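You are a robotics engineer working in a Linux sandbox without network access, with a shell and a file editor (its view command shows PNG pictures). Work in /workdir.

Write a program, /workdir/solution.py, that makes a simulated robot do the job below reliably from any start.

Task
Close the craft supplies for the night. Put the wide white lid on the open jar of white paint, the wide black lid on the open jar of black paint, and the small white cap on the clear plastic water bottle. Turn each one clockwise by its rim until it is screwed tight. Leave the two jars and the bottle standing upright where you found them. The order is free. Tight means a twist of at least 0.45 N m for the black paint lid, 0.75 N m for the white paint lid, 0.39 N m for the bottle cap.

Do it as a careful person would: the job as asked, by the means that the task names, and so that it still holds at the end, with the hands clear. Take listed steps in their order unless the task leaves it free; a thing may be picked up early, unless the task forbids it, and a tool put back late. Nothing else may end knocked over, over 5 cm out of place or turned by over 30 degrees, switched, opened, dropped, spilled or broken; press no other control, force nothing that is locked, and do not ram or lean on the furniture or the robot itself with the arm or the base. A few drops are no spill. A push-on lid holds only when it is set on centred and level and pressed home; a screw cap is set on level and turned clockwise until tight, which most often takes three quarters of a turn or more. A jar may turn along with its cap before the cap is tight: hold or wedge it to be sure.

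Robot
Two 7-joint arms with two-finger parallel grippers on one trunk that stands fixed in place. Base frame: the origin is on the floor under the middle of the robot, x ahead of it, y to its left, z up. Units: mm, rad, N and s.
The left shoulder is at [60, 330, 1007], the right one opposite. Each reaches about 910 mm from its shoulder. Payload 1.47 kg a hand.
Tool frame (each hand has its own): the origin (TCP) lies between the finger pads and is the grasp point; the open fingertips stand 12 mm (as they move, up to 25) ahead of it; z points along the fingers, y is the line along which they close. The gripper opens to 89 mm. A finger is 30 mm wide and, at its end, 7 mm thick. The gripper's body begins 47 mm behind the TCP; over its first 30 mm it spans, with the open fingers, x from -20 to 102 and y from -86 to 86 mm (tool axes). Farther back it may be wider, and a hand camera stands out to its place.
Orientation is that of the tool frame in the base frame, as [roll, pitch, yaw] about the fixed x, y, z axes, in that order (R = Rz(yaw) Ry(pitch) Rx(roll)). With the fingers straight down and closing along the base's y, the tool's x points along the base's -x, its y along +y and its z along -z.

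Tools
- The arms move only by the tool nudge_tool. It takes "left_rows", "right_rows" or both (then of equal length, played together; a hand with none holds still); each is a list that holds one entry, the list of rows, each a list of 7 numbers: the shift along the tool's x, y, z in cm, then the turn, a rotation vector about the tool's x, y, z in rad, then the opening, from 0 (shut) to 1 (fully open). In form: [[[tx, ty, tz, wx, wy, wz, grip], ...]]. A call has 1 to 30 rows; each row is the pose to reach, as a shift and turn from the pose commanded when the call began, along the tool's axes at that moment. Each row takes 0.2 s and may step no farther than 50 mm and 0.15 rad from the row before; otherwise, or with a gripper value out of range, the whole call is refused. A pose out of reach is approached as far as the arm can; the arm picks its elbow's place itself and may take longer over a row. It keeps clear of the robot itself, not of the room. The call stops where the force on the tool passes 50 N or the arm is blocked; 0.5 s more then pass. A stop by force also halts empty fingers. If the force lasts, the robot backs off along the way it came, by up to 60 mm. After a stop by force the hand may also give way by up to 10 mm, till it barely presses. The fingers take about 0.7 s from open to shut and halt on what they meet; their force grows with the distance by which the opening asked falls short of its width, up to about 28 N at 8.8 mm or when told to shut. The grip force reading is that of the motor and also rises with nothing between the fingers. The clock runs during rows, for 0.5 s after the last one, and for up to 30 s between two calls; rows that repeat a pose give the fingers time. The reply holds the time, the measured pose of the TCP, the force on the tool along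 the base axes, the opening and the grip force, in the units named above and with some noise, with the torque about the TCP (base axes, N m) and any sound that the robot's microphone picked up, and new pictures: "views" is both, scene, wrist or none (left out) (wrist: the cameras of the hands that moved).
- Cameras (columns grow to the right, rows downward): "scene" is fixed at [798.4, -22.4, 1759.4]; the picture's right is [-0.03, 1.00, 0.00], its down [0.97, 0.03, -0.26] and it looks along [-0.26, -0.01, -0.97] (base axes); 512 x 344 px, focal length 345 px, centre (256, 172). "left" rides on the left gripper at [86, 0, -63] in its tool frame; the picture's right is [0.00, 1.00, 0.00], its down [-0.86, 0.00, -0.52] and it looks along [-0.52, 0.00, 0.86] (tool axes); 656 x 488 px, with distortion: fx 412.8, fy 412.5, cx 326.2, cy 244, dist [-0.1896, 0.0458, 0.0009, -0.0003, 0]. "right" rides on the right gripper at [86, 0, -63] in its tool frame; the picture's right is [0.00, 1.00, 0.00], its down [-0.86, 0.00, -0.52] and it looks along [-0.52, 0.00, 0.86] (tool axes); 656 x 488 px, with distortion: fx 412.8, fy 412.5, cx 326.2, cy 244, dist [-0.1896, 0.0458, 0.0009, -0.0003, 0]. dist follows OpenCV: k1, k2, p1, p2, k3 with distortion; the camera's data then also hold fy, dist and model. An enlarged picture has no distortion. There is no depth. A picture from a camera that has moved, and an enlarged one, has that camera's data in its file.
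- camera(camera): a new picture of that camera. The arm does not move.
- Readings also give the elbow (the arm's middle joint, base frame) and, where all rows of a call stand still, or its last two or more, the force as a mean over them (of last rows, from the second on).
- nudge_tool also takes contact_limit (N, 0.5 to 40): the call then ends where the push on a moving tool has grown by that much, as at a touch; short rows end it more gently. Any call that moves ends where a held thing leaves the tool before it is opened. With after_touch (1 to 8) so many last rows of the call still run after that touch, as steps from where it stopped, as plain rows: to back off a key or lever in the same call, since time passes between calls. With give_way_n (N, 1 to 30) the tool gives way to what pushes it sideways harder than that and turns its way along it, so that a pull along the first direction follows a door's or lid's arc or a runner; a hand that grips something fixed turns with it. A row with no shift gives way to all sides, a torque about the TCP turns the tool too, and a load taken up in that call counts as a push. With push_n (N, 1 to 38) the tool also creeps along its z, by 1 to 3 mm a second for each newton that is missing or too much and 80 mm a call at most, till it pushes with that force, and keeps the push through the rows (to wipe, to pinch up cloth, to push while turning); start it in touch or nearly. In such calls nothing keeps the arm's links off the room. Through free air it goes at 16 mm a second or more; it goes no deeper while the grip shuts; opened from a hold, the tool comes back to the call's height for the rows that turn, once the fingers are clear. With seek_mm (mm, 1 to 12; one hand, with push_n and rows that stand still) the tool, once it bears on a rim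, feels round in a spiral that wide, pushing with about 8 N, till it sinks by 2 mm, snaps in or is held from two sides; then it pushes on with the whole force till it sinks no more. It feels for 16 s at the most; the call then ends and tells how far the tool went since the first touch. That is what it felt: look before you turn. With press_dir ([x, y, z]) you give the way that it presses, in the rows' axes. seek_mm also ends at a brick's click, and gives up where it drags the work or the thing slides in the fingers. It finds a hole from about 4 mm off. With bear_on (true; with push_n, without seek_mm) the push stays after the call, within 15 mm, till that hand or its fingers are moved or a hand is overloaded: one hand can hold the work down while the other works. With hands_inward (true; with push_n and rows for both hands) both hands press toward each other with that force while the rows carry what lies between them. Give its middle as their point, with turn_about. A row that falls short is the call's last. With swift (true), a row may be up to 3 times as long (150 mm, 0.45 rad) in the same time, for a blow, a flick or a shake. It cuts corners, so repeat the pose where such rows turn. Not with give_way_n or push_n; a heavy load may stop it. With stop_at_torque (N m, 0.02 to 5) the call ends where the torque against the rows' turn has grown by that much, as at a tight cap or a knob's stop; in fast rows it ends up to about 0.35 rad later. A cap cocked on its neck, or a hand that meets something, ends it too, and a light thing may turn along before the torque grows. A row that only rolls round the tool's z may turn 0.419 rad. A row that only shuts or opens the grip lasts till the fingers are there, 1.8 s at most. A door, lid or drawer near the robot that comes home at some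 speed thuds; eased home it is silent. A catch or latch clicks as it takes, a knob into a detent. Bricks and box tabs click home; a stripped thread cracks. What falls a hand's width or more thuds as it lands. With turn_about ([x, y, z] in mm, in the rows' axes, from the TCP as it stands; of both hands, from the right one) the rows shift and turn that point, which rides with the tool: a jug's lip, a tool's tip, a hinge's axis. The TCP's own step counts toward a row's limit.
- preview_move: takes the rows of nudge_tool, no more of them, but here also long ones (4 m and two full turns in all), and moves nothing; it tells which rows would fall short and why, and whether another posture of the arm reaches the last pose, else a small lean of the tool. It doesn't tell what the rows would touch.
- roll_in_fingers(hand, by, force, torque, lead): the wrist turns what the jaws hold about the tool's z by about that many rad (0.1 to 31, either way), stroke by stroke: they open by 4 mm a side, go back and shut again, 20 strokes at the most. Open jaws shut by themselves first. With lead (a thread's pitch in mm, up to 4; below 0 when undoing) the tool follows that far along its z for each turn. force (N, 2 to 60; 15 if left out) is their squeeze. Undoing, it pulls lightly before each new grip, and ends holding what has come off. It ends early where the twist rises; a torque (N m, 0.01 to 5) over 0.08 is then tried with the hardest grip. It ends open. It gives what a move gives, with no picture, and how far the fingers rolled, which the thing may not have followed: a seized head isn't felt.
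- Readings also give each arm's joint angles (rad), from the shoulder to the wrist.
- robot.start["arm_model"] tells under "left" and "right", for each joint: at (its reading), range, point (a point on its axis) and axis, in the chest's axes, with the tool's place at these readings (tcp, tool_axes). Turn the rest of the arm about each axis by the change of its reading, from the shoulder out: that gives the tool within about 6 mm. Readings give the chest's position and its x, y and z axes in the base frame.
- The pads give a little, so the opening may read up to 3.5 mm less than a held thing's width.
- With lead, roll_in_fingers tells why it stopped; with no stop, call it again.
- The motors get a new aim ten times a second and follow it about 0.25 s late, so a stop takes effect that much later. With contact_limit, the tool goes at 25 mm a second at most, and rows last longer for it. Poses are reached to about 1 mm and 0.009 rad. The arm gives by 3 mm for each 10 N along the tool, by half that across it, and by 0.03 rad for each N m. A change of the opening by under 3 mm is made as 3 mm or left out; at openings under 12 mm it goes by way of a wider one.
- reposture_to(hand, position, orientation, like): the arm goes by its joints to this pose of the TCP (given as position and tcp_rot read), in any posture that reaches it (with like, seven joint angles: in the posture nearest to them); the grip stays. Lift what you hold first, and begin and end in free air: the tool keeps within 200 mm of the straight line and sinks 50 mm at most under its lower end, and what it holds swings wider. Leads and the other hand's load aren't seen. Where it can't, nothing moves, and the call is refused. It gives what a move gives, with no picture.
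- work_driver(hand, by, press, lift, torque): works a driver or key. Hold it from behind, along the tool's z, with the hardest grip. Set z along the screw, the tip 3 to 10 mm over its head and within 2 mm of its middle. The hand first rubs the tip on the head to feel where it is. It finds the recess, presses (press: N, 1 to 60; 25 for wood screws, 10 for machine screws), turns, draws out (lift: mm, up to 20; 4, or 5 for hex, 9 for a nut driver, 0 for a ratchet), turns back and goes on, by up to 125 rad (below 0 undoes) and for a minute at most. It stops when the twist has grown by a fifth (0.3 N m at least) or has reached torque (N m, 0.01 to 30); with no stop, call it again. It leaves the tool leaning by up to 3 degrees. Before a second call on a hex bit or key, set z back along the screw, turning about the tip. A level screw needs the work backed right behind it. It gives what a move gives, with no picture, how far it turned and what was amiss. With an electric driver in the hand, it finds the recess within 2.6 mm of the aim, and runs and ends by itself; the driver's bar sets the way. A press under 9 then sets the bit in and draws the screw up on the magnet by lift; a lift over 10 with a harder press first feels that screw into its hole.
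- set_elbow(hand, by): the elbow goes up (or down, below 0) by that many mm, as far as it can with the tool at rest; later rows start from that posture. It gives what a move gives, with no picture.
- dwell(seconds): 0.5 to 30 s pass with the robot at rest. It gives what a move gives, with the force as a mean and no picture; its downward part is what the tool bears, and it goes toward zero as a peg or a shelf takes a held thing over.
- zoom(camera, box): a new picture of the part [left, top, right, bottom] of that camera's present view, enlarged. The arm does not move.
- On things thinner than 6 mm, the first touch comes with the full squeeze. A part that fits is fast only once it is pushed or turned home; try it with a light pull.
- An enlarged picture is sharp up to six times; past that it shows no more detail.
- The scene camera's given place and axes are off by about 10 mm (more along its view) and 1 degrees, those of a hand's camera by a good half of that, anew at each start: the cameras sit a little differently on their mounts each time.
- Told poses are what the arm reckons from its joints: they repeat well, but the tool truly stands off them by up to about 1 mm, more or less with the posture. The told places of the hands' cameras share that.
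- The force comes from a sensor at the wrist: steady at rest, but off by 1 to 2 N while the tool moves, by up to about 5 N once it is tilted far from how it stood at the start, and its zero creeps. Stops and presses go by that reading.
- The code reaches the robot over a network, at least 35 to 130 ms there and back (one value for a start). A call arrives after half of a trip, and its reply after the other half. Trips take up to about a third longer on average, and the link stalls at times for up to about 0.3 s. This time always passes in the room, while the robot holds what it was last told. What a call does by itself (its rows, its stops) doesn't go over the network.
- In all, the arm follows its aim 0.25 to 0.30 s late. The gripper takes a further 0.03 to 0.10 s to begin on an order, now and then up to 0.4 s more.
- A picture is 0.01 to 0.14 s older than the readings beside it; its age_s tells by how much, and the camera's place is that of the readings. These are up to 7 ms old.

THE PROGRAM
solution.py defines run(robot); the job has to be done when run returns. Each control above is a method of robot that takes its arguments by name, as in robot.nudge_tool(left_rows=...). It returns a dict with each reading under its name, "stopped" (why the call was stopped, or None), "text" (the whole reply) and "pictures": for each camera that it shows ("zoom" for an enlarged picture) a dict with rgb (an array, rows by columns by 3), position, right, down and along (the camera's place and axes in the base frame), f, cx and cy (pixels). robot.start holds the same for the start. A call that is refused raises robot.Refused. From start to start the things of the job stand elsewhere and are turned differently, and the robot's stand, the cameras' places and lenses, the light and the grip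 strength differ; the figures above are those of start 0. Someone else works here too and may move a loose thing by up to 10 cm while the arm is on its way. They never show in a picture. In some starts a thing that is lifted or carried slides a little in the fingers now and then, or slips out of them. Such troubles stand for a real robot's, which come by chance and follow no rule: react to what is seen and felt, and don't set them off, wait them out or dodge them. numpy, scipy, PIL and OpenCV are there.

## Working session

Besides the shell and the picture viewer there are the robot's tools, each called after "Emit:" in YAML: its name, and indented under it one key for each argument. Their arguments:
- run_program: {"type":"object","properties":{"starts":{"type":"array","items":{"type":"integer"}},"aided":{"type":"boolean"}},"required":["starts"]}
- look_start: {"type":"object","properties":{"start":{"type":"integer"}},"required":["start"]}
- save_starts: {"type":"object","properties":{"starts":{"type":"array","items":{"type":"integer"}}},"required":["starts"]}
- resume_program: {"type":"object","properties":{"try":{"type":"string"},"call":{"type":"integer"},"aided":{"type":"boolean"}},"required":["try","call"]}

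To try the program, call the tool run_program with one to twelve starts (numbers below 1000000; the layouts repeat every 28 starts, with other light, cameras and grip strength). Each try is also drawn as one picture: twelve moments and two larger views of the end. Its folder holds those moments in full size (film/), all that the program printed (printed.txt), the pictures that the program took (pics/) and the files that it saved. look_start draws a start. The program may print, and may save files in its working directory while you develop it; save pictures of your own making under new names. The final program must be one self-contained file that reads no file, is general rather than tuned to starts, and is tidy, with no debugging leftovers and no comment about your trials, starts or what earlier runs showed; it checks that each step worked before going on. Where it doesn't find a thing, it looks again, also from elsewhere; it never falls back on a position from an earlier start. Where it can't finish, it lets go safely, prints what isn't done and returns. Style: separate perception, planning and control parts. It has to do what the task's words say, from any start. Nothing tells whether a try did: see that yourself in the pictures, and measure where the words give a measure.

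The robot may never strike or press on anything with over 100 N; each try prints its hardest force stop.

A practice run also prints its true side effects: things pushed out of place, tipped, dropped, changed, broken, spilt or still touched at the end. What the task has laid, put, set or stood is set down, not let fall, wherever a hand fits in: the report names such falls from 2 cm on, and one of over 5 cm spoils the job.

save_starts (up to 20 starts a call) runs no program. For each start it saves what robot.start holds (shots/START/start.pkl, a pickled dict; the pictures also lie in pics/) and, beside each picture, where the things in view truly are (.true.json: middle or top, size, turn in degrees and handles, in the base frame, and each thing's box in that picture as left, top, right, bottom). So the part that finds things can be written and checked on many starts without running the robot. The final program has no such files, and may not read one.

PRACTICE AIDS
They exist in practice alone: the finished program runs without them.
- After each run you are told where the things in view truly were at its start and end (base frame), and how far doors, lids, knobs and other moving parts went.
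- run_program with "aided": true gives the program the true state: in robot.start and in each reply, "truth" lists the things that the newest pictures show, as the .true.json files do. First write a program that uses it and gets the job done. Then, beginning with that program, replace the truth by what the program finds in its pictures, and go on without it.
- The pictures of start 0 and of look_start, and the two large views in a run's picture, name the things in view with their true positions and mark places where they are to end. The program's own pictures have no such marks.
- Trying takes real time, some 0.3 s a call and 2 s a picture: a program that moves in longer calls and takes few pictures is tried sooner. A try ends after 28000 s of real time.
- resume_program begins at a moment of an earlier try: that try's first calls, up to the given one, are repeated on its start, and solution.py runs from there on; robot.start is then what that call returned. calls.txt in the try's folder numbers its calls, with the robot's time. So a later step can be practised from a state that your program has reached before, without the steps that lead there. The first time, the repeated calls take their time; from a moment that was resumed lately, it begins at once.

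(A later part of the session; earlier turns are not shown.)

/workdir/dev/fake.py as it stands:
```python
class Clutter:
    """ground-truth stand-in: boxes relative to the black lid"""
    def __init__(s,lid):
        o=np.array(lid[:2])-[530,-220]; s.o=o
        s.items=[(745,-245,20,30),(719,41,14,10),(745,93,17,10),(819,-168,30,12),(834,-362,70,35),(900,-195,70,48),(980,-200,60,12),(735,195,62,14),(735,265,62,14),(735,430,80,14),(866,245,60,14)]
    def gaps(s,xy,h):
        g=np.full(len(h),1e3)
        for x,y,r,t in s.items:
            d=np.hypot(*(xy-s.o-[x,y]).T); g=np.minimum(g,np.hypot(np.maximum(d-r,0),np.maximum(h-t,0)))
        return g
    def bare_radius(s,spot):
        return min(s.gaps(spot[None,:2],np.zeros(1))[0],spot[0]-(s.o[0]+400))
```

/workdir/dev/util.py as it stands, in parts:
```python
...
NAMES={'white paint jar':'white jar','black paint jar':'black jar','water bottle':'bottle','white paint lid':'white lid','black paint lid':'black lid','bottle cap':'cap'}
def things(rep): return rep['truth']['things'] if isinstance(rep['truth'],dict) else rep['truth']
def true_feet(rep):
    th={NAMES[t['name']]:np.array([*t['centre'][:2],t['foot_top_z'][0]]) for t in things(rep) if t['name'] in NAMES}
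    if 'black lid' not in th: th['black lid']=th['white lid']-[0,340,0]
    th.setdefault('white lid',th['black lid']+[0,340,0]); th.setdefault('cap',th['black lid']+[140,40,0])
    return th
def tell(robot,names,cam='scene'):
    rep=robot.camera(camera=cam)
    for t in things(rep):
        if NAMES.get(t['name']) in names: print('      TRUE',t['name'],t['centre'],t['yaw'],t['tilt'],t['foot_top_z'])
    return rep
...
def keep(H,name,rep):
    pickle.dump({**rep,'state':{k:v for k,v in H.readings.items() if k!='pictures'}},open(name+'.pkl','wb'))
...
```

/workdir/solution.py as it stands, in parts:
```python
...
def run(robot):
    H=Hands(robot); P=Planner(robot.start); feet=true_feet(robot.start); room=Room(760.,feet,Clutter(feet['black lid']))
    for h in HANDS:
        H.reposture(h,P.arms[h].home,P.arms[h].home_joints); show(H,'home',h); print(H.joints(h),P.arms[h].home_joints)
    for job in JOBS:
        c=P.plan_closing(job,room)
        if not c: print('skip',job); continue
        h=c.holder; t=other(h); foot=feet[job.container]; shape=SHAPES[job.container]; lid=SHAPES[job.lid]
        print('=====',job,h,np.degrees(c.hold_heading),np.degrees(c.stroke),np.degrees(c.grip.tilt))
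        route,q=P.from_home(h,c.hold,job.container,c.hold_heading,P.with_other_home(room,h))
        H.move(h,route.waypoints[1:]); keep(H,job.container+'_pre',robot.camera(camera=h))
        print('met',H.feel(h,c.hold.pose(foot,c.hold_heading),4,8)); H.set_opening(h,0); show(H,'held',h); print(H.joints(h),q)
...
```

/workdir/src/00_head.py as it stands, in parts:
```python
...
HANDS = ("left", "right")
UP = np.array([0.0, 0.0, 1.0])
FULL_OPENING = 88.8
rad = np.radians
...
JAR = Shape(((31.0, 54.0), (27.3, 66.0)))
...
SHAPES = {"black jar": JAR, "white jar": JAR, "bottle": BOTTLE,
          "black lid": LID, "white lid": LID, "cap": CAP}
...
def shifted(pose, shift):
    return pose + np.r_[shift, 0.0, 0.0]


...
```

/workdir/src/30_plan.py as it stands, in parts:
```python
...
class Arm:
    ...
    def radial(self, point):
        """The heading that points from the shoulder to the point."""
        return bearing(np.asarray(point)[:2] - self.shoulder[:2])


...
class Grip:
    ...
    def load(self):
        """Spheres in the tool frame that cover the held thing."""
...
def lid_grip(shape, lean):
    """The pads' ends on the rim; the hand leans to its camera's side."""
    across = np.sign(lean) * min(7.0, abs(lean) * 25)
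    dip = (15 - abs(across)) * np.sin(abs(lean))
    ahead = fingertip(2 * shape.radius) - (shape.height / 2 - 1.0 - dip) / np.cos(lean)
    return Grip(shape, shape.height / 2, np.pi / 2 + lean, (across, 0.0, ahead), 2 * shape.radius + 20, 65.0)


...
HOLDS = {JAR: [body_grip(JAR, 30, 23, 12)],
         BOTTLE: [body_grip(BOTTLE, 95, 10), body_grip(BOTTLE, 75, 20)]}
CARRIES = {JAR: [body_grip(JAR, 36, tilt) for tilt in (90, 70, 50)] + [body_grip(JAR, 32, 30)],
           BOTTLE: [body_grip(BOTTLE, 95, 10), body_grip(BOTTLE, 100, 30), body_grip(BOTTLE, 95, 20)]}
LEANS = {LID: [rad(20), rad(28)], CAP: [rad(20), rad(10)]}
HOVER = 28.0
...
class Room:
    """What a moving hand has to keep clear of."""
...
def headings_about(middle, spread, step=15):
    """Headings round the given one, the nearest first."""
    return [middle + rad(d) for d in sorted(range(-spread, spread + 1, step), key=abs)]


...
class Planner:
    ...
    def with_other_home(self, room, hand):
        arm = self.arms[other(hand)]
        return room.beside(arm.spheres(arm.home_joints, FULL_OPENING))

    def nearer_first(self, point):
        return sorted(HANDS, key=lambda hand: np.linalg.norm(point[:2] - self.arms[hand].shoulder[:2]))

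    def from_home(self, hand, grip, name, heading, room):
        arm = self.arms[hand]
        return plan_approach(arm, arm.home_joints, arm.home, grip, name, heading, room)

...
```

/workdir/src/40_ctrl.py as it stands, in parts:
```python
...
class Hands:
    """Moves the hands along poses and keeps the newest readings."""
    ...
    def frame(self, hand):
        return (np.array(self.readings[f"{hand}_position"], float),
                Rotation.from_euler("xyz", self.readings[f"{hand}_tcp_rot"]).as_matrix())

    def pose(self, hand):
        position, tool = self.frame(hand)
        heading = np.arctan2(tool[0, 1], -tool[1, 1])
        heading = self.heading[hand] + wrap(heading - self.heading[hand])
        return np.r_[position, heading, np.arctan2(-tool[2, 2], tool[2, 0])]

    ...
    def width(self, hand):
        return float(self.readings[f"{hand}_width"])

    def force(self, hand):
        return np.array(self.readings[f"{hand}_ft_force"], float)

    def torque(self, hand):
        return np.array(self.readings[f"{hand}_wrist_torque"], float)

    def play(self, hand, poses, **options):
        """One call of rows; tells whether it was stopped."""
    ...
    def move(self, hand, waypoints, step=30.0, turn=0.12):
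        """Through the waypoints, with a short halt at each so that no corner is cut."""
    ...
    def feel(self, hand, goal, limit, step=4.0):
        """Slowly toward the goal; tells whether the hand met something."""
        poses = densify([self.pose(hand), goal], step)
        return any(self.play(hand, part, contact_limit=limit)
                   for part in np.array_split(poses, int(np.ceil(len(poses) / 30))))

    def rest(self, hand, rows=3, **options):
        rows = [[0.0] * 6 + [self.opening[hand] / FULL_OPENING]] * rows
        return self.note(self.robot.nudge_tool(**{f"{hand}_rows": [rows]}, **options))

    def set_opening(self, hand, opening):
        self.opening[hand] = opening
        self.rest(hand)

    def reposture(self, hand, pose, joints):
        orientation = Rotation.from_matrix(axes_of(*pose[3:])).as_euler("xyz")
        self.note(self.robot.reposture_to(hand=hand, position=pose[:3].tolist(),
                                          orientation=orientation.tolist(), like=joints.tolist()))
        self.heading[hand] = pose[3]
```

View /workdir/tmp/m.png

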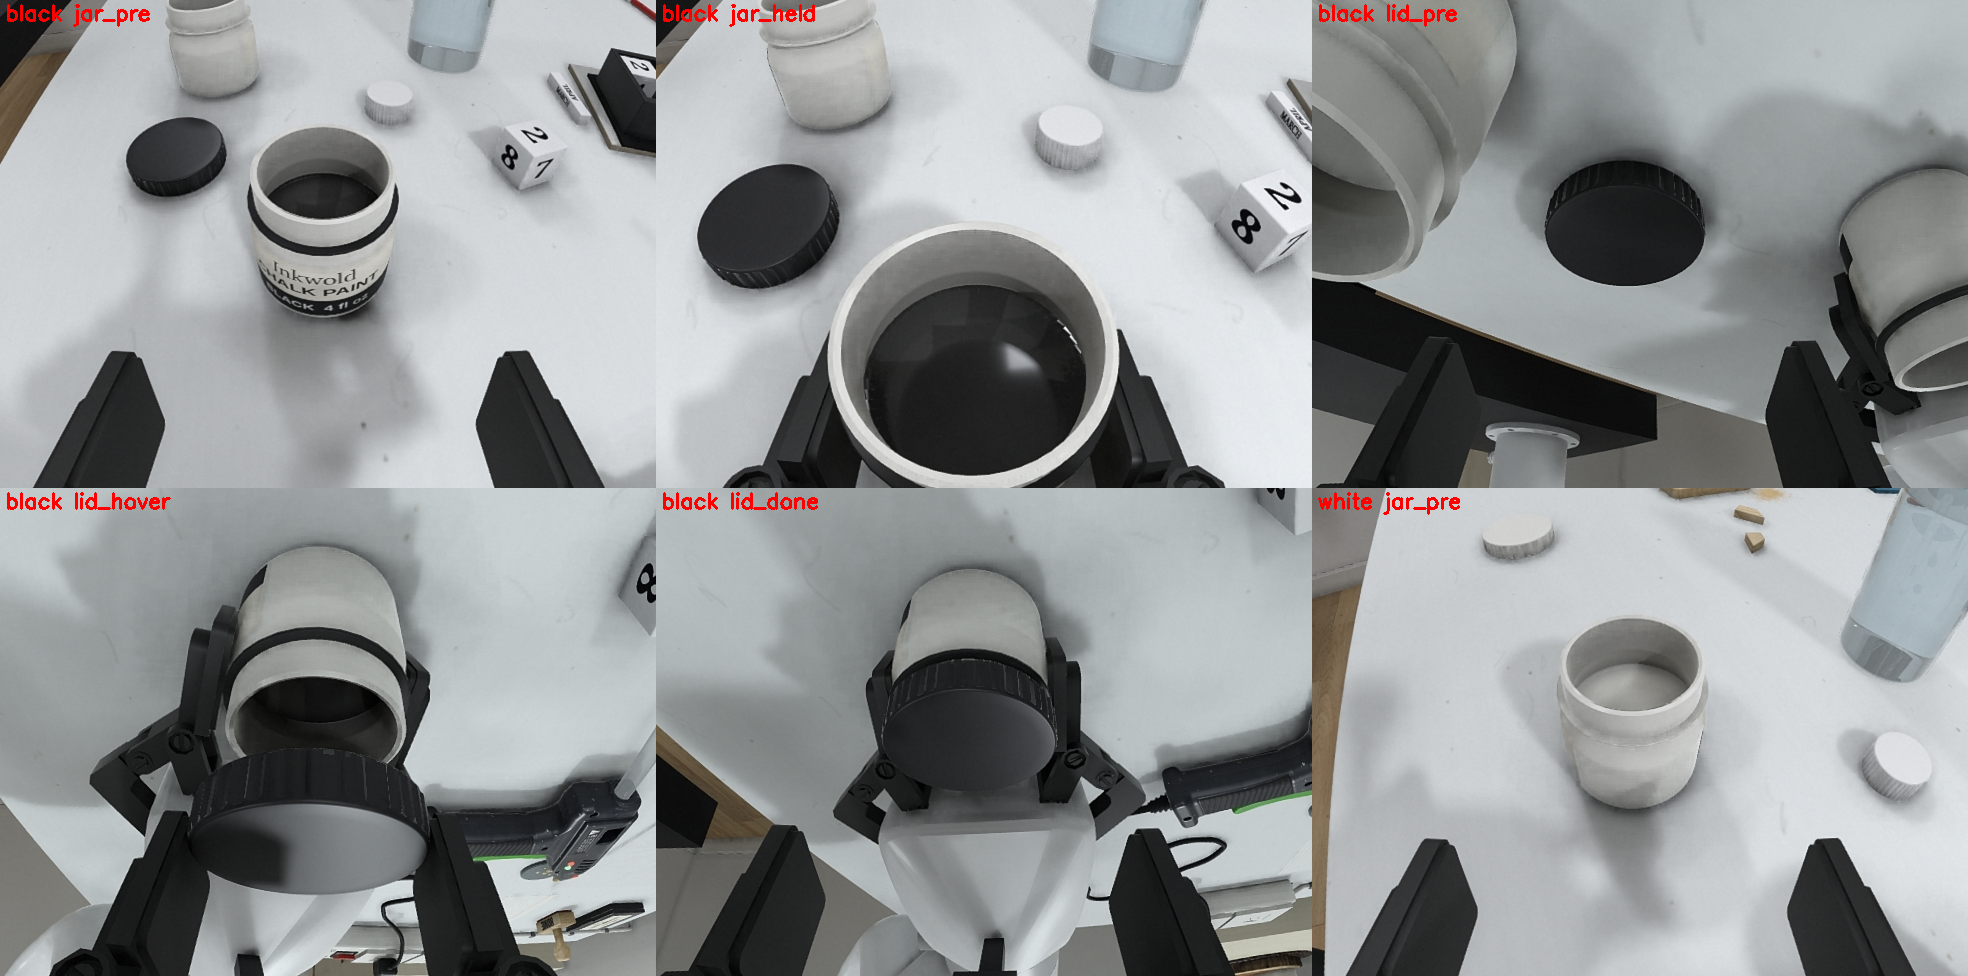

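View /workdir/tmp/m1.png

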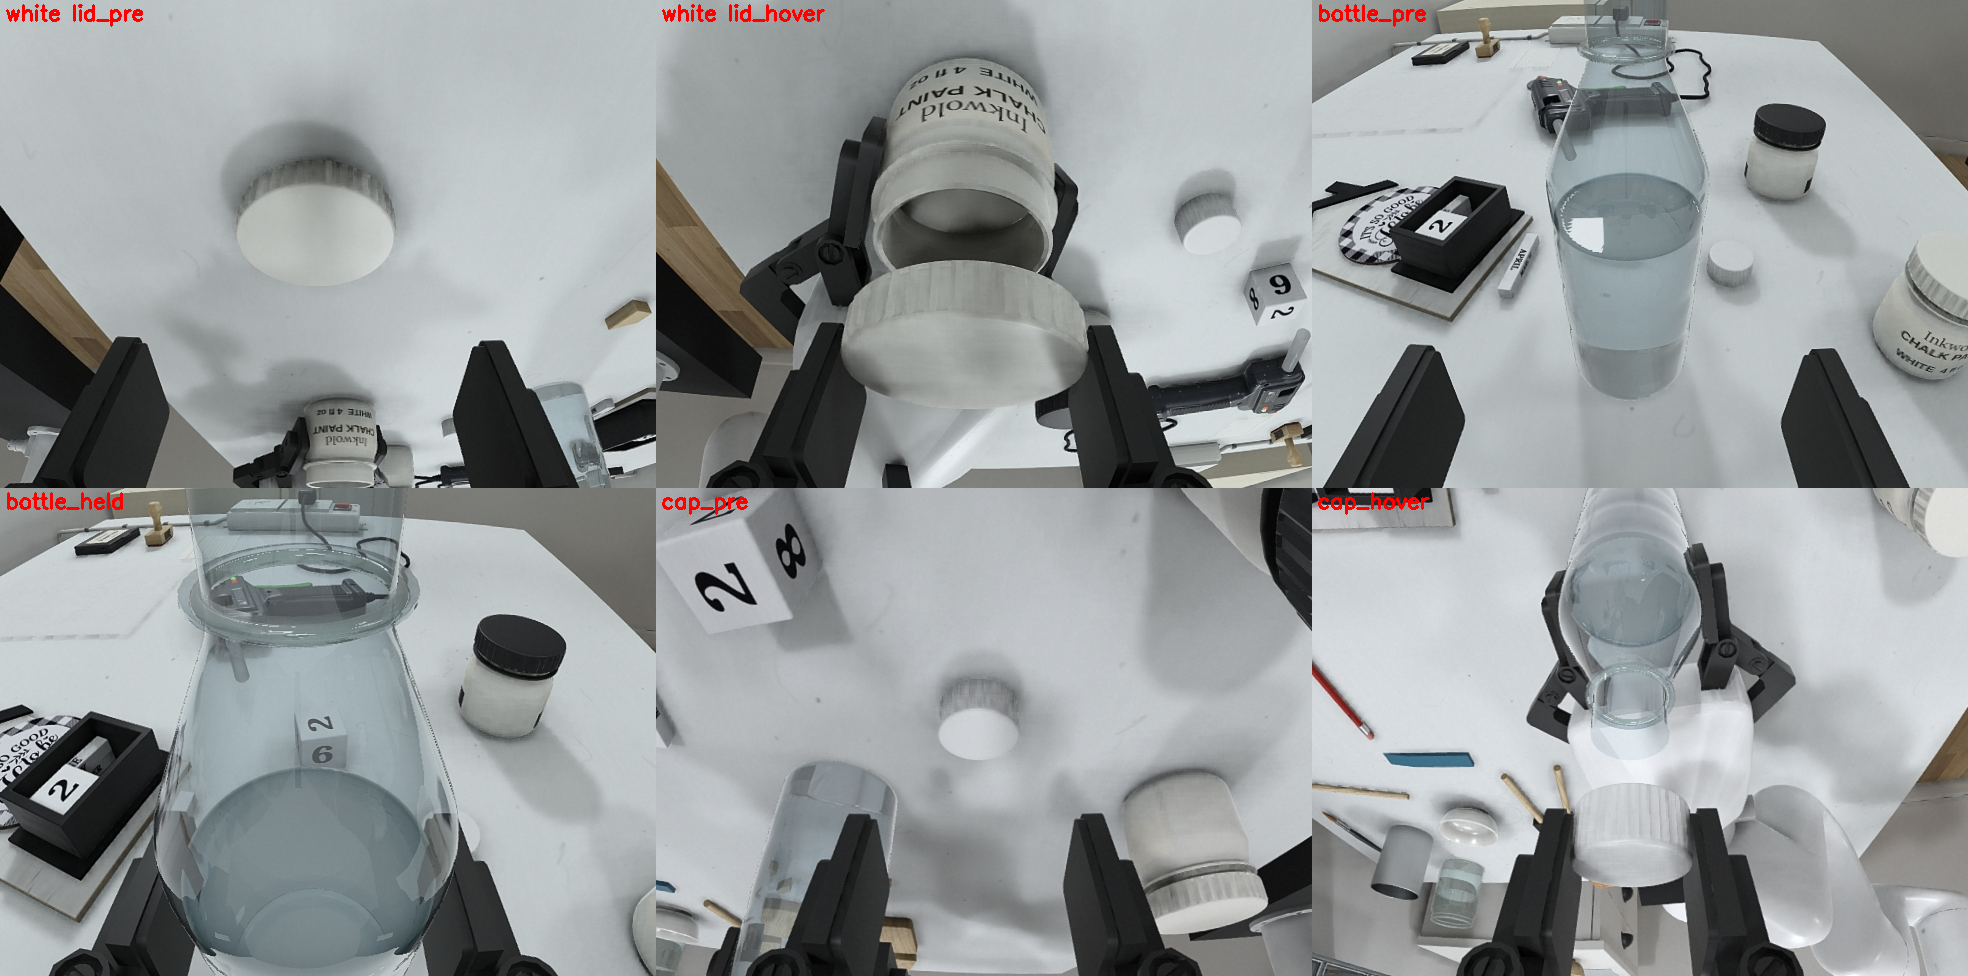

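```bash
cd /workdir && sed -n 1,26p runs/007_start3/calls.txt | cut -c1-150; sed -n 146,162p runs/007_start3/calls.txt | cut -c1-150; grep -n -A3 -E "^hover|=====" runs/007_start3/printed.txt | cut -c1-220; python3 - <<'E'
import pickle,numpy as np
np.set_printoptions(precision=2,suppress=True,linewidth=200)
r=pickle.load(open('runs/003_start0/z1.pkl','rb')); print({k:v for k,v in r['pictures']['zoom'].items() if k!='rgb'}); print(r['text'][:600])
for s in range(40):
    st=pickle.load(open(f'shots/{s}/start.pkl','rb')); c=st['pictures']['scene']; print(s,c['position'],c['along'],c['right'],c['f'],c.get('dist'), [ (st['pictures'][h]['f'],st['pictures'][h]['rgb'].shape) for h in ('left',)])
E
```

```text
1 3.4 s reposture_to
2 6.6 s reposture_to
3 10.8 s nudge_tool
4 10.9 s camera
5 15.1 s nudge_tool
6 16.7 s nudge_tool
7 16.8 s camera
8 21.6 s nudge_tool
9 21.6 s camera
10 24.8 s nudge_tool
11 26.2 s nudge_tool
12 30.4 s nudge_tool
13 30.5 s camera
14 31.5 s nudge_tool
15 33.8 s nudge_tool
16 35.0 s nudge_tool
17 35.0 s camera
18 37.2 s nudge_tool
19 37.3 s camera
20 38.7 s nudge_tool
21 41.1 s nudge_tool
22 42.5 s nudge_tool
23 44.7 s nudge_tool
24 46.1 s nudge_tool
25 48.3 s nudge_tool
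26 49.7 s nudge_tool
146 237.2 s reposture_to
147 241.7 s nudge_tool
148 241.7 s camera
149 245.9 s nudge_tool
150 247.5 s nudge_tool
151 247.6 s camera
152 251.6 s nudge_tool
153 251.7 s camera
154 254.8 s nudge_tool
155 256.2 s nudge_tool
156 260.2 s nudge_tool
157 260.3 s camera
158 261.3 s nudge_tool
159 264.1 s nudge_tool
160 265.3 s nudge_tool
161 265.4 s camera
162 267.6 s nudge_tool
5:===== Job(container='black jar', lid='black lid', twist=0.45) right 84.99999999999999 [102.5  67.5] 110.0
6-met False
7-held right t 16.7 [ 563.2 -216.8  794.3] [85.   23.19] F [0.5, 1.7, -0.8] T [0.03, 0.02, 0.04] w 61.1 gf 28.0 stop  []
8-[ 1.89 -1.32 -1.97  2.08 -0.03  0.65 -1.81] [ 1.9  -1.3  -1.98  2.09  0.02  0.64 -1.85]
--
12:hover left t 30.4 [ 563.5 -206.   879.1] [102.4  109.77] F [0.1, 0.2, -0.1] T [-0.04, 0.01, 0.01] w 60.1 gf 27.6 stop  []
13-      TRUE black paint jar [564.0, -205.0, 793.0] -12.0 0 [760.0, 826.0]
14-      TRUE black paint lid [563.0, -206.0, 858.0] -30.0 0 [852.0, 865.0]
15-met True
--
58:===== Job(container='white jar', lid='white lid', twist=0.75) right 70.0 [87.5 52.5] 110.0
59-met False
60-held right t 132.6 [493.9 -33.9 794.9] [69.88 22.91] F [0.1, 2.2, -0.7] T [-0.03, -0.02, -0.1] w 60.5 gf 27.9 stop  []
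61-[ 2.2  -1.45 -1.92  2.5   0.15 -0.34 -1.81] [ 2.2  -1.46 -1.9   2.49  0.22 -0.34 -1.87]
--
65:hover left t 145.8 [499.1 -22.9 879.5] [ 87.81 110.11] F [0.1, 0.3, 0.0] T [-0.04, 0.0, 0.02] w 60.1 gf 28.2 stop  []
66-      TRUE white paint jar [498.0, -23.0, 793.0] 171.0 0 [760.0, 826.0]
67-      TRUE white paint lid [499.0, -22.0, 860.0] -92.0 0 [853.0, 866.0]
68-met True
--
111:===== Job(container='bottle', lid='cap', twist=0.39) left -84.99999999999999 [ -97.5 -132.5] 110.0
112-met False
113-held left t 247.5 [682.3   7.7 857.1] [-84.99  10.18] F [0.1, 0.6, 0.3] T [0.05, -0.01, 0.03] w 59.6 gf 27.7 stop  []
114-[ 2.51 -1.57 -1.81  1.57  0.06  0.54 -1.74] [ 2.52 -1.55 -1.83  1.57  0.11  0.54 -1.78]
--
118:hover right t 260.2 [ 683.    -3.3 1005. ] [-97.06 109.88] F [0.1, 0.8, -0.5] T [-0.09, 0.0, 0.0] w 31.5 gf 27.9 stop  []
119-      TRUE water bottle [683.0, -3.0, 854.0] 141.0 0 [760.0, 948.0]
120-      TRUE bottle cap [683.0, -3.0, 983.0] -106.0 0 [975.0, 992.0]
121-met True
{'position': array([ 798.4,  -22.4, 1759.4]), 'right': array([-0.03,  1.  ,  0.  ]), 'down': array([ 0.97,  0.03, -0.26]), 'along': array([-0.26, -0.01, -0.97]), 'f': 718.9, 'cx': 268.5, 'cy': 25.0, 'age_s': 0.109}
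2.08 times; it has an f, cx and cy of its own
0 [ 798.4  -22.4 1759.4] [-0.26 -0.01 -0.97] [-0.03  1.    0.  ] 344.8 None [(412.8, (488, 656, 3))]
1 [ 813.    85.9 2117.5] [-0.23 -0.11 -0.97] [-0.43  0.9   0.  ] 472.6 None [(412.8, (488, 656, 3))]
2 [ 869.5  108.1 1734.3] [-0.34 -0.05 -0.94] [-0.15  0.99  0.  ] 330.0 None [(412.8, (488, 656, 3))]
3 [ 707.5  -28.4 1744.8] [-0.26  0.03 -0.96] [0.12 0.99 0.  ] 455.8 None [(412.8, (488, 656, 3))]
4 [ 631.8   26.8 1791.7] [-0.15 -0.03 -0.99] [-0.17  0.99  0.  ] 356.2 None [(412.8, (488, 656, 3))]
5 [ 687.6 -206.4 1734. ] [-0.23  0.19 -0.95] [0.65 0.76 0.  ] 352.7 None [(412.8, (488, 656, 3))]
6 [ 751.2 -146.4 1719.4] [-0.34  0.05 -0.94] [0.15 0.99 0.  ] 357.1 None [(412.8, (488, 656, 3))]
7 [ 566.8   66.1 2087.5] [-0.15 -0.02 -0.99] [-0.16  0.99  0.  ] 472.6 None [(412.8, (488, 656, 3))]
8 [ 894.9   32.4 2095.1] [-0.29 -0.05 -0.95] [-0.15  0.99  0.  ] 472.6 None [(412.8, (488, 656, 3))]
9 [ 878.6   -4.1 1740.3] [-0.36  0.05 -0.93] [0.14 0.99 0.  ] 337.0 None [(412.8, (488, 656, 3))]
10 [ 665.6  100.9 2132.3] [-0.19 -0.07 -0.98] [-0.37  0.93  0.  ] 472.6 None [(412.8, (488, 656, 3))]
11 [ 476.5   86.8 2116.8] [-0.06  0.   -1.  ] [0.06 1.   0.  ] 472.6 None [(412.8, (488, 656, 3))]
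12 [ 776.7   74.5 1771.9] [-0.29 -0.07 -0.95] [-0.24  0.97  0.  ] 340.0 None [(412.8, (488, 656, 3))]
13 [ 510.4  -54.1 1812.2] [ 0.01  0.15 -0.99] [ 1.   -0.07  0.  ] 412.0 None [(412.8, (488, 656, 3))]
14 [ 593.8    0.1 1741.7] [-0.24  0.08 -0.97] [0.32 0.95 0.  ] 383.9 None [(412.8, (488, 656, 3))]
15 [ 629.6  -74.7 1703.8] [-0.28  0.08 -0.96] [0.29 0.96 0.  ] 377.3 None [(412.8, (488, 656, 3))]
16 [ 915.4  -71.4 2181.8] [-0.31  0.15 -0.94] [0.44 0.9  0.  ] 442.7 None [(412.8, (488, 656, 3))]
17 [ 520.4  -55.2 1736.6] [-0.11  0.03 -0.99] [0.31 0.95 0.  ] 355.5 None [(412.8, (488, 656, 3))]
18 [ 587.   -62.7 1773.9] [-0.09  0.01 -1.  ] [0.14 0.99 0.  ] 434.8 None [(412.8, (488, 656, 3))]
19 [ 631.7  -75.9 1737. ] [-0.22  0.11 -0.97] [0.47 0.88 0.  ] 448.6 None [(412.8, (488, 656, 3))]
20 [ 688.4   -9.  1704.3] [-0.31  0.05 -0.95] [0.16 0.99 0.  ] 418.4 None [(412.8, (488, 656, 3))]
21 [ 536.4  -79.3 1805.3] [-0.13  0.15 -0.98] [0.77 0.64 0.  ] 455.9 None [(412.8, (488, 656, 3))]
22 [ 714.9  -28.8 1721.5] [-0.23  0.1  -0.97] [0.4  0.92 0.  ] 371.7 None [(412.8, (488, 656, 3))]
23 [ 641.1  -48.3 2104.7] [-0.09  0.08 -0.99] [0.67 0.74 0.  ] 472.6 None [(412.8, (488, 656, 3))]
24 [ 754.2   67.1 2070.8] [-0.19 -0.04 -0.98] [-0.21  0.98  0.  ] 472.6 None [(412.8, (488, 656, 3))]
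25 [ 565.9   28.2 2071.1] [-0.15  0.03 -0.99] [0.22 0.97 0.  ] 472.6 None [(412.8, (488, 656, 3))]
26 [ 651.8  147.2 1748.9] [-0.27 -0.19 -0.94] [-0.57  0.82  0.  ] 472.6 None [(412.8, (488, 656, 3))]
27 [ 775.9  156.5 1761.7] [-0.25 -0.08 -0.97] [-0.3   0.95  0.  ] 325.2 None [(412.8, (488, 656, 3))]
28 [ 894.1   86.9 2088.6] [-0.28 -0.11 -0.96] [-0.37  0.93  0.  ] 472.6 None [(412.8, (488, 656, 3))]
29 [ 764.4   54.  2130.6] [-0.18 -0.03 -0.98] [-0.17  0.99  0.  ] 472.6 None [(412.8, (488, 656, 3))]
30 [ 857.6  128.8 1744.4] [-0.33 -0.06 -0.94] [-0.19  0.98  0.  ] 329.4 None [(412.8, (488, 656, 3))]
31 [ 722.7  -49.1 1738.2] [-0.28  0.06 -0.96] [0.19 0.98 0.  ] 458.1 None [(412.8, (488, 656, 3))]
32 [ 501.2  -69.1 1789.6] [ 0.04  0.16 -0.99] [ 0.97 -0.26  0.  ] 472.6 None [(412.8, (488, 656, 3))]
33 [ 620.4 -197.  2116.7] [-0.1   0.13 -0.99] [0.78 0.62 0.  ] 472.6 None [(412.8, (488, 656, 3))]
34 [ 407.8  216.2 1733.5] [ 0.05 -0.33 -0.94] [-0.99 -0.14  0.  ] 410.9 None [(412.8, (488, 656, 3))]
35 [ 548.9   92.6 2088.5] [-0.14 -0.07 -0.99] [-0.43  0.9   0.  ] 472.6 None [(412.8, (488, 656, 3))]
36 [ 827.9  -13.9 1749.5] [-0.32 -0.04 -0.95] [-0.12  0.99  0.  ] 333.6 None [(412.8, (488, 656, 3))]
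37 [ 807.4    7.5 2126.3] [-0.16  0.01 -0.99] [0.05 1.   0.  ] 472.6 None [(412.8, (488, 656, 3))]
38 [ 759.4   75.5 2111.4] [-0.25 -0.05 -0.97] [-0.2   0.98  0.  ] 472.6 None [(412.8, (488, 656, 3))]
39 [ 450.2  100.  1758.3] [-0.08  0.01 -1.  ] [0.08 1.   0.  ] 404.9 None [(412.8, (488, 656, 3))]
```

```bash
cd /workdir && cat > dev/e6.py <<'E'


def run(robot):
    H=Hands(robot); t='left' if H.width('left')>50 and H.pose('left')[4]>1.7 else 'right'
    for h in HANDS: H.opening[h]=0
    hover=H.pose(t); z0=hover[2]-HOVER
    names=['black lid','black jar'] if t=='left' else ['cap','bottle']
    for d in [(0,0),(1.5,0),(-1.5,0),(0,1.5),(0,-1.5),(2.5,0),(-2.5,0),(0,2.5),(0,-2.5),(3.5,0),(-3.5,0),(0,3.5),(0,-3.5),(5,0),(0,5)]:
        p=shifted(hover,[*d,-HOVER+6]); H.move(t,[p])
        H.feel(t,shifted(p,-20*UP),3,2); a=H.pose(t); f1=H.force(t)
        H.play(t,[shifted(a,-2.5*UP)]*4); b=H.pose(t)
        print(d,'depth %.1f %.1f'%(z0-a[2],z0-b[2]),'off',(b-hover)[:2],f1,H.force(t),H.torque(t))
        if d in [(3.5,0),(0,5),(0,0)]: tell(robot,names,t)
        H.move(t,[shifted(b,14*UP)],5)
E
cat src/00_head.py src/30_plan.py src/40_ctrl.py dev/fake.py dev/util.py dev/e6.py > solution.py
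```

```text
(no output)
```

Emit:
resume_program:
  try: "007_start3"
  call: 13
  aided: true

```text
start 3: the program ran to its end; ended at 112 s after 63 calls; force stops 0; side effects: paint black is still touched; paint black/cap is still touched; picture: runs/008_start3/film.png
truly, at the start (base frame, mm): white paint jar middle [498.0, -23.0, 793.0], turned 171.0 degrees; black paint jar middle [564.0, -205.0, 793.0], turned -12.0 degrees; water bottle middle [683.0, -3.0, 854.0], turned 141.0 degrees; black paint lid middle [480.0, -120.0, 766.0], turned -90.0 degrees; white paint lid middle [480.0, 220.0, 766.0], turned -90.0 degrees
truly, at the end (base frame, mm): white paint jar middle [498.0, -23.0, 793.0], turned 171.0 degrees; black paint jar middle [565.0, -206.0, 793.0], turned -12.0 degrees; water bottle middle [683.0, -3.0, 854.0], turned 141.0 degrees; black paint lid middle [564.0, -201.0, 844.0], turned -30.0 degrees; bottle cap middle [620.0, -80.0, 768.0], turned -90.0 degrees; high digit cube middle [695.0, -145.0, 774.0], turned -73.0 degrees; loaded glue stick middle [784.0, -262.0, 776.0], slid to 0.0 (shut 0.0, open 126.0); month bar middle [769.0, -68.0, 765.0], turned 87.0 degrees; glue gun middle [763.0, -389.0, 776.0], turned -67.0 degrees; glue gun trigger middle [765.0, -378.0, 776.0], turned to -0.0 degrees (shut 0.0, open 17.0); block calendar middle [869.0, -101.0, 782.0], turned -104.0 degrees; house sign middle [903.0, -96.0, 764.0], turned -102.0 degrees; glue gun cord middle [685.0, -559.0, 768.0]; wood offcut middle [669.0, 141.0, 764.0], turned -105.0 degrees; drip tile middle [859.0, -452.0, 762.0], turned -67.0 degrees; wood offcut middle [695.0, 193.0, 764.0], turned -50.0 degrees
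truly, parts that move: glue gun trigger turns from 0 (shut) to 17 (open) degrees: -0 at the start, -0 to -0 on the way, -0 at the end; loaded glue stick slides from 0 (shut) to 126 (open) mm: 0 at the start, 0 to 0 on the way, 0 at the end
(0, 0) depth 4.4 4.4 off [0.8 0. ] [-0.1  0.5  0.7] [-0.8  2.1  3.2] [ 0.04 -0.03  0.01]
      TRUE black paint jar [564.0, -206.0, 793.0] -12.0 0 [760.0, 826.0]
      TRUE black paint lid [564.0, -206.0, 826.0] -30.0 0 [819.0, 833.0]
(1.5, 0) depth 4.6 4.6 off [1.1 0.3] [-0.4  0.3  0.7] [-0.9  0.9  2.9] [0.04 0.01 0.01]
(-1.5, 0) depth -2.1 -2.0 off [-1.3 -0.2] [0.1 0.1 0.9] [-0.2  0.3  2.9] [ 0.03 -0.03  0.02]
(0, 1.5) depth -2.3 0.9 off [0.2 0.9] [-0.1  0.4  1. ] [ 0.4 -0.2  0.1] [-0.01  0.01  0.01]
(0, -1.5) depth -1.9 -1.9 off [-0.1 -2. ] [0.  0.2 0.8] [-0.5  0.8  3.8] [ 0.05 -0.04  0.03]
(2.5, 0) depth -2.0 -2.0 off [ 2.2 -0.2] [0.2 0.1 0.8] [0.3 0.6 2.9] [ 0.01  0.1  -0.01]
(-2.5, 0) depth -2.1 -2.0 off [-2.5 -0.3] [0.1 0.2 1.1] [-0.1  0.5  3. ] [0.07 0.   0.01]
(0, 2.5) depth -2.2 -2.1 off [0.3 1.9] [0.2 0.4 1. ] [0.5 0.4 3.5] [-0.07 -0.06  0.03]
(0, -2.5) depth -2.0 -2.2 off [ 0.5 -2.3] [0.2 0.1 0.6] [-0.1  0.6  2.9] [ 0.04 -0.03  0.01]
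(3.5, 0) depth -2.0 -2.0 off [ 4.  -0.2] [0.1 0.1 1.2] [0.5 0.4 3.5] [-0.01  0.11  0.01]
      TRUE black paint jar [565.0, -206.0, 793.0] -12.0 0 [760.0, 826.0]
      TRUE black paint lid [567.0, -206.0, 832.0] -30.0 0 [826.0, 839.0]
(-3.5, 0) depth -2.2 -2.1 off [-3.6 -0.6] [0.  0.2 0.6] [-0.4  0.1  3.3] [0.09 0.01 0.03]
(0, 3.5) depth -2.1 -1.9 off [0.7 2.7] [0.4 0.  0.6] [0.8 0.  2.8] [-0.06 -0.05  0.03]
(0, -3.5) depth -2.2 -2.1 off [ 0.6 -4. ] [0.  0.  0.5] [-0.1  0.1  2.7] [ 0.05 -0.04  0.03]
(5, 0) depth -1.8 -1.8 off [ 5.3 -0.3] [0.2 0.1 0.7] [-0.2  0.5  2.8] [0.03 0.09 0.03]
(0, 5) depth -1.8 -1.8 off [0.7 4.4] [0.2 0.1 0.5] [0.7 0.2 2.7] [-0.05 -0.06  0.02]
      TRUE black paint jar [565.0, -206.0, 793.0] -12.0 0 [760.0, 826.0]
      TRUE black paint lid [564.0, -202.0, 832.0] -30.0 0 [826.0, 839.0]
```

Emit:
resume_program:
  try: "007_start3"
  call: 157
  aided: true

```text
start 3: the program ran to its end; ended at 348 s after 63 calls; force stops 0; side effects: water bottle is still touched; water bottle/cap is still touched; picture: runs/009_start3/film.png
truly, at the start (base frame, mm): white paint jar middle [498.0, -23.0, 793.0], turned 171.0 degrees; black paint jar middle [564.0, -205.0, 793.0], turned -12.0 degrees; water bottle middle [683.0, -3.0, 854.0], turned 141.0 degrees; black paint lid middle [480.0, -120.0, 766.0], turned -90.0 degrees; white paint lid middle [480.0, 220.0, 766.0], turned -90.0 degrees
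truly, at the end (base frame, mm): white paint jar middle [498.0, -23.0, 793.0], turned 170.0 degrees; black paint jar middle [564.0, -204.0, 793.0], turned -20.0 degrees; water bottle middle [684.0, -2.0, 854.0], turned 141.0 degrees; bottle cap middle [683.0, 2.0, 967.0], turned -106.0 degrees; month bar middle [769.0, -68.0, 765.0], turned 87.0 degrees; wood offcut middle [669.0, 141.0, 764.0], turned -105.0 degrees; high digit cube middle [695.0, -145.0, 774.0], turned -73.0 degrees; low digit cube middle [822.0, -69.0, 782.0], turned -104.0 degrees; white paint lid middle [498.0, -23.0, 823.0], turned 6.0 degrees; block calendar middle [869.0, -101.0, 782.0], turned -104.0 degrees; black paint lid middle [564.0, -204.0, 823.0], turned 65.0 degrees; house sign middle [903.0, -96.0, 764.0], turned -102.0 degrees; loaded glue stick middle [784.0, -262.0, 776.0], slid to 0.0 (shut 0.0, open 126.0); blank plaque middle [685.0, 330.0, 766.0], turned -86.0 degrees; pencil middle [1000.0, 100.0, 764.0], turned -90.0 degrees; plastic scraper middle [955.0, 235.0, 762.0], turned -6.0 degrees
truly, parts that move: loaded glue stick slides from 0 (shut) to 126 (open) mm: 0 at the start, 0 to 0 on the way, 0 at the end; glue gun trigger turns from 0 (shut) to 17 (open) degrees: -0 at the start, -0 to -0 on the way, -0 at the end
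(0, 0) depth 8.9 9.0 off [0.5 0.2] [0.1 1.  0.4] [-0.3  0.7  3.5] [-0.09  0.17  0.  ]
      TRUE water bottle [683.0, -3.0, 854.0] 141.0 0 [760.0, 948.0]
      TRUE bottle cap [683.0, -3.0, 946.0] -106.0 0 [938.0, 955.0]
(1.5, 0) depth 8.9 8.9 off [1.1 0.4] [-0.6  1.   0.4] [-2.   0.6  2.9] [-0.11  0.26 -0.02]
(-1.5, 0) depth -0.4 -0.3 off [-0.9  0.2] [-0.1  0.9  0.1] [-0.3  0.8  2.3] [-0.11 -0.01 -0.01]
(0, 1.5) depth 8.8 8.8 off [0.1 1.2] [ 0.7  0.7 -0.1] [-0.1  0.3  2.2] [-0.07  0.1   0.  ]
(0, -1.5) depth -0.6 -0.5 off [ 0.5 -1.5] [-0.2  0.4  0.4] [0.  0.3 3.6] [-0.02  0.05 -0.01]
(2.5, 0) depth -0.5 -0.6 off [2.6 0. ] [0.  0.6 0.3] [0.  0.9 2.5] [-0.09  0.05 -0.01]
(-2.5, 0) depth -0.6 -0.6 off [-2.6  0.6] [0.  0.8 0.4] [-0.2  0.5  2.5] [-0.1  -0.02 -0.01]
(0, 2.5) depth -0.4 -0.3 off [0.1 2.7] [0.  0.8 0.5] [-0.2  0.7  2.4] [-0.13  0.01 -0.01]
(0, -2.5) depth -0.7 -0.6 off [ 0.2 -2.7] [0.  0.6 0.2] [0.1 0.5 3.4] [-0.07  0.05  0.  ]
(3.5, 0) depth -0.6 -0.6 off [3.9 0.3] [0.  0.7 0.2] [-0.2  0.6  2.2] [-0.09  0.06  0.  ]
      TRUE water bottle [684.0, -2.0, 854.0] 141.0 0 [760.0, 948.0]
      TRUE bottle cap [687.0, -3.0, 956.0] -106.0 0 [948.0, 964.0]
(-3.5, 0) depth -0.7 -0.5 off [-3.1  0. ] [0.1 0.6 0.2] [-0.4  0.8  2.3] [-0.08 -0.01 -0.01]
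(0, 3.5) depth -0.6 -0.5 off [0.2 4.3] [0.  0.9 0.1] [-0.4  0.2  3.4] [-0.15  0.02 -0.01]
(0, -3.5) depth -0.5 -0.5 off [ 0.5 -2.9] [-0.1  0.7  0.2] [-0.1  0.6  2.3] [-0.06  0.03  0.  ]
(5, 0) depth -0.7 -0.6 off [ 4.9 -0.3] [0.1 0.6 0.2] [0.3 0.6 2.2] [-0.04  0.07  0.02]
(0, 5) depth -0.6 -0.6 off [-0.1  5.3] [0.  0.5 0.3] [0.1 0.7 3.4] [-0.13  0.04  0.  ]
      TRUE water bottle [684.0, -2.0, 854.0] 141.0 0 [760.0, 948.0]
      TRUE bottle cap [683.0, 2.0, 956.0] -106.0 1 [948.0, 964.0]
```

```bash
cd /workdir && cat > dev/e6.py <<'E'


def run(robot):
    H=Hands(robot); t='left' if H.width('left')>50 and H.pose('left')[4]>1.7 else 'right'
    for h in HANDS: H.opening[h]=0
    hover=H.pose(t); z0=hover[2]-HOVER
    names=['black lid','black jar'] if t=='left' else ['cap','bottle']
    for d,push in [((-1.5,0),8),((0,-2),8),((2.5,0),5),((-2.5,0),5),((0,3.5),8),((-3.5,-2),5),((0,-5),5),((0.5,0),8)]:
        p=shifted(hover,[*d,-HOVER+6]); H.move(t,[p])
        H.feel(t,shifted(p,-20*UP),3,2); a=H.pose(t); f1=H.force(t); t0=H.readings['time_s']
        r=H.rest(t,2,push_n=push,seek_mm=6,press_dir=(H.frame(t)[1].T@-UP).tolist()); b=H.pose(t)
        print(d,push,'depth %.1f %.1f'%(z0-a[2],z0-b[2]),'off',(b-hover)[:2],np.degrees(b-hover)[3:],f1,H.force(t),H.torque(t),'dt',r['time_s']-t0,r['stopped'],'|',r['text'][:200].split('\n')[0])
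        tell(robot,names,t)
        H.move(t,[shifted(b,16*UP)],5)
    print(r['text'])
E
cat src/00_head.py src/30_plan.py src/40_ctrl.py dev/fake.py dev/util.py dev/e6.py > solution.py
```

```text
(no output)
```

Emit:
resume_program:
  try: "007_start3"
  call: 13
  aided: true

```text
start 3: the program crashed; ended at 61 s after 10 calls; force stops 0; side effects: paint black is still touched; paint black/cap is still touched; picture: runs/010_start3/film.png
truly, at the start (base frame, mm): white paint jar middle [498.0, -23.0, 793.0], turned 171.0 degrees; black paint jar middle [564.0, -205.0, 793.0], turned -12.0 degrees; water bottle middle [683.0, -3.0, 854.0], turned 141.0 degrees; black paint lid middle [480.0, -120.0, 766.0], turned -90.0 degrees; white paint lid middle [480.0, 220.0, 766.0], turned -90.0 degrees
truly, at the end (base frame, mm): white paint jar middle [498.0, -23.0, 793.0], turned 171.0 degrees; black paint jar middle [566.0, -204.0, 795.0], turned -14.0 degrees; water bottle middle [683.0, -3.0, 854.0], turned 141.0 degrees; black paint lid middle [569.0, -201.0, 833.0], turned -29.0 degrees; bottle cap middle [620.0, -80.0, 768.0], turned -90.0 degrees; high digit cube middle [695.0, -145.0, 774.0], turned -73.0 degrees; loaded glue stick middle [784.0, -262.0, 776.0], slid to 0.0 (shut 0.0, open 126.0); month bar middle [769.0, -68.0, 765.0], turned 87.0 degrees; glue gun middle [763.0, -389.0, 776.0], turned -67.0 degrees; glue gun trigger middle [765.0, -378.0, 776.0], turned to -0.0 degrees (shut 0.0, open 17.0); block calendar middle [869.0, -101.0, 782.0], turned -104.0 degrees; house sign middle [903.0, -96.0, 764.0], turned -102.0 degrees; glue gun cord middle [685.0, -559.0, 768.0]; wood offcut middle [669.0, 141.0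, 764.0], turned -105.0 degrees; drip tile middle [859.0, -452.0, 762.0], turned -67.0 degrees; wood offcut middle [695.0, 193.0, 764.0], turned -50.0 degrees
truly, parts that move: loaded glue stick slides from 0 (shut) to 126 (open) mm: 0 at the start, 0 to 0 on the way, 0 at the end; glue gun trigger turns from 0 (shut) to 17 (open) degrees: -0 at the start, -0 to -0 on the way, -0 at the end
(-1.5, 0) 8 depth -2.1 3.3 off [1.1 0.3] [ 0.53 -0.29] [0.  0.2 1. ] [-0.2  0.2  1.2] [-0.04  0.02  0.01] dt 5.299999999999997 stopped in row 2 (left hand): it sank and bears again, or is held from two sides; the commanded pose is now the measured one | time_s: 38.4
      TRUE black paint jar [564.0, -205.0, 793.0] -12.0 0 [760.0, 826.0]
      TRUE black paint lid [565.0, -205.0, 827.0] -30.0 4 [818.0, 836.0]
(0, -2) 8 depth -1.4 3.6 off [4.  1.4] [0.44 1.03] [0.4 0.1 0.5] [-7.7 -2.8  8.7] [-0.24  0.01 -0.01] dt 17.200000000000003 None | time_s: 59.7
      TRUE black paint jar [567.0, -205.0, 793.0] -13.0 1 [760.0, 827.0]
      TRUE black paint lid [568.0, -205.0, 827.0] -30.0 4 [818.0, 836.0]
Traceback (most recent call last):
  File "solution.py", line 676, in run
    H.move(t,[shifted(b,16*UP)],5)
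    ~~~~~~^^^^^^^^^^^^^^^^^^^^^^^^
  File "solution.py", line 607, in move
    raise Trouble(f"the {hand} hand fell short of its aim")
<run_path>.Trouble: the left hand fell short of its aim
```

Emit:
resume_program:
  try: "007_start3"
  call: 157
  aided: true

```text
start 3: the program crashed; ended at 283 s after 5 calls; force stops 0; side effects: water bottle is still touched; water bottle/cap is still touched; picture: runs/011_start3/film.png
truly, at the start (base frame, mm): white paint jar middle [498.0, -23.0, 793.0], turned 171.0 degrees; black paint jar middle [564.0, -205.0, 793.0], turned -12.0 degrees; water bottle middle [683.0, -3.0, 854.0], turned 141.0 degrees; black paint lid middle [480.0, -120.0, 766.0], turned -90.0 degrees; white paint lid middle [480.0, 220.0, 766.0], turned -90.0 degrees
truly, at the end (base frame, mm): white paint jar middle [498.0, -23.0, 793.0], turned 170.0 degrees; black paint jar middle [564.0, -204.0, 793.0], turned -20.0 degrees; water bottle middle [681.0, -7.0, 855.0], turned 141.0 degrees; bottle cap middle [682.0, -14.0, 955.0], turned -105.0 degrees; month bar middle [769.0, -68.0, 765.0], turned 87.0 degrees; wood offcut middle [669.0, 141.0, 764.0], turned -105.0 degrees; high digit cube middle [695.0, -145.0, 774.0], turned -73.0 degrees; low digit cube middle [822.0, -69.0, 782.0], turned -104.0 degrees; white paint lid middle [498.0, -23.0, 823.0], turned 6.0 degrees; month bar middle [838.0, -91.0, 782.0], turned -107.0 degrees; month bar middle [838.0, -92.0, 773.0], turned -105.0 degrees; block calendar middle [869.0, -101.0, 782.0], turned -104.0 degrees; black paint lid middle [564.0, -204.0, 823.0], turned 65.0 degrees; house sign middle [903.0, -96.0, 764.0], turned -102.0 degrees; loaded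 glue stick middle [784.0, -262.0, 776.0], slid to 0.0 (shut 0.0, open 126.0); blank plaque middle [685.0, 330.0, 766.0], turned -86.0 degrees
truly, parts that move: loaded glue stick slides from 0 (shut) to 126 (open) mm: 0 at the start, 0 to 0 on the way, 0 at the end
(-1.5, 0) 8 depth 9.0 8.5 off [-0.4 -6.7] [0.61 1.32] [1.1 0.9 0.3] [-1.4  8.   7.2] [ 0.29  0.2  -0.04] dt 17.19999999999999 None | time_s: 281.4
      TRUE water bottle [683.0, -7.0, 855.0] 141.0 2 [759.0, 950.0]
      TRUE bottle cap [682.0, -9.0, 947.0] -105.0 2 [939.0, 956.0]
Traceback (most recent call last):
  File "solution.py", line 676, in run
    H.move(t,[shifted(b,16*UP)],5)
    ~~~~~~^^^^^^^^^^^^^^^^^^^^^^^^
  File "solution.py", line 607, in move
    raise Trouble(f"the {hand} hand fell short of its aim")
<run_path>.Trouble: the right hand fell short of its aim
```

```bash
cd /workdir && cat > dev/e7.py <<'E'


def run(robot):
    H=Hands(robot); P=Planner(robot.start); feet=true_feet(robot.start)
    for h in HANDS: H.reposture(h,P.arms[h].home,P.arms[h].home_joints)
    r=robot.camera(camera='scene'); keep(H,'scene',r); c=r['pictures']['scene']
    pts=np.array(list(product((270,930),(-370,370),(760,))),float); d=pts-c['position']
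    uv=np.c_[d@c['right'],d@c['down']]/(d@c['along'])[:,None]*c['f']+[c['cx'],c['cy']]
    hh,ww=c['rgb'].shape[:2]; lo=np.maximum(uv.min(0),0); hi=np.minimum(uv.max(0),[ww,hh])
    k=(c['position'][2]-760)/c['f']/1.1; size=np.array([ww,hh])/k
    n=np.ceil((hi-lo-4)/(size-4)).astype(int); print(k,n)
    for i,(a,b) in enumerate(product(np.linspace(lo[0],hi[0]-size[0],n[0]),np.linspace(lo[1],hi[1]-size[1],n[1]))):
        keep(H,f'zoom{i}',robot.zoom(camera='scene',box=[a,b,a+size[0],b+size[1]]))
    for h in HANDS:
        a=P.arms[h]; s=a.side
        H.move(h,[np.array([400,300*s,1080,-s*rad(55),rad(35)])]); keep(H,f'over_{h}_0',robot.camera(camera=h))
        H.move(h,[np.array([400,300*s,1040,-s*rad(20),rad(45)])]); keep(H,f'over_{h}_1',robot.camera(camera=h))
        H.set_opening(h,30); keep(H,f'over_{h}_2',robot.camera(camera=h)); H.opening[h]=FULL_OPENING
        H.move(h,[a.home])
    for rep in (r,): feet.update(true_feet(rep))
    for f in ('over_left_0','over_right_0','over_left_1','over_right_1'):
        for t in things(pickle.load(open(f+'.pkl','rb'))):
            if t['name'] in NAMES: feet[NAMES[t['name']]]=np.array([*t['centre'][:2],760.])
    room=Room(760.,feet,Clutter(feet['black lid'])); rng=np.random.default_rng(int(feet['bottle'][0]))
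    for name in SHAPES:
        sh=SHAPES[name]; foot=feet[name]; h=P.nearer_first(foot)[0]; a=P.arms[h]
        grips=[lid_grip(sh,rad(20))] if sh in LEANS else HOLDS[sh][:1]+CARRIES[sh]
        if sh==JAR and rng.random()<0.3: grips=CARRIES[sh]
        mid=a.radial(foot)+(a.side*rad(80) if sh in LEANS else -a.side*rad(40))
        for g,hd in product(grips,headings_about(mid,120)):
            f=P.from_home(h,g,name,hd,P.with_other_home(room,h))
            if f: break
        else: print('none',name); continue
        H.opening[h]=g.opening; H.move(h,f[0].waypoints[1:]); keep(H,name+'_pre',robot.camera(camera=h))
        H.move(h,f[0].waypoints[-2::-1]); H.opening[h]=FULL_OPENING; H.reposture(h,a.home,a.home_joints)
E
cat src/00_head.py src/30_plan.py src/40_ctrl.py dev/fake.py dev/util.py dev/e7.py > solution.py
python3 - <<'E'
s=open('/workdir/solution.py').read().replace("P=Planner(robot.start); feet=true_feet(robot.start)\n    for h in HANDS: H.reposture(h,P.arms[h].home,P.arms[h].home_joints)\n    r=","P=Planner(robot.start); feet={}\n    for h in HANDS: H.reposture(h,P.arms[h].home,P.arms[h].home_joints)\n    r=")
open('/workdir/solution.py','w').write(s)
E
```

```text
(no output)
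```

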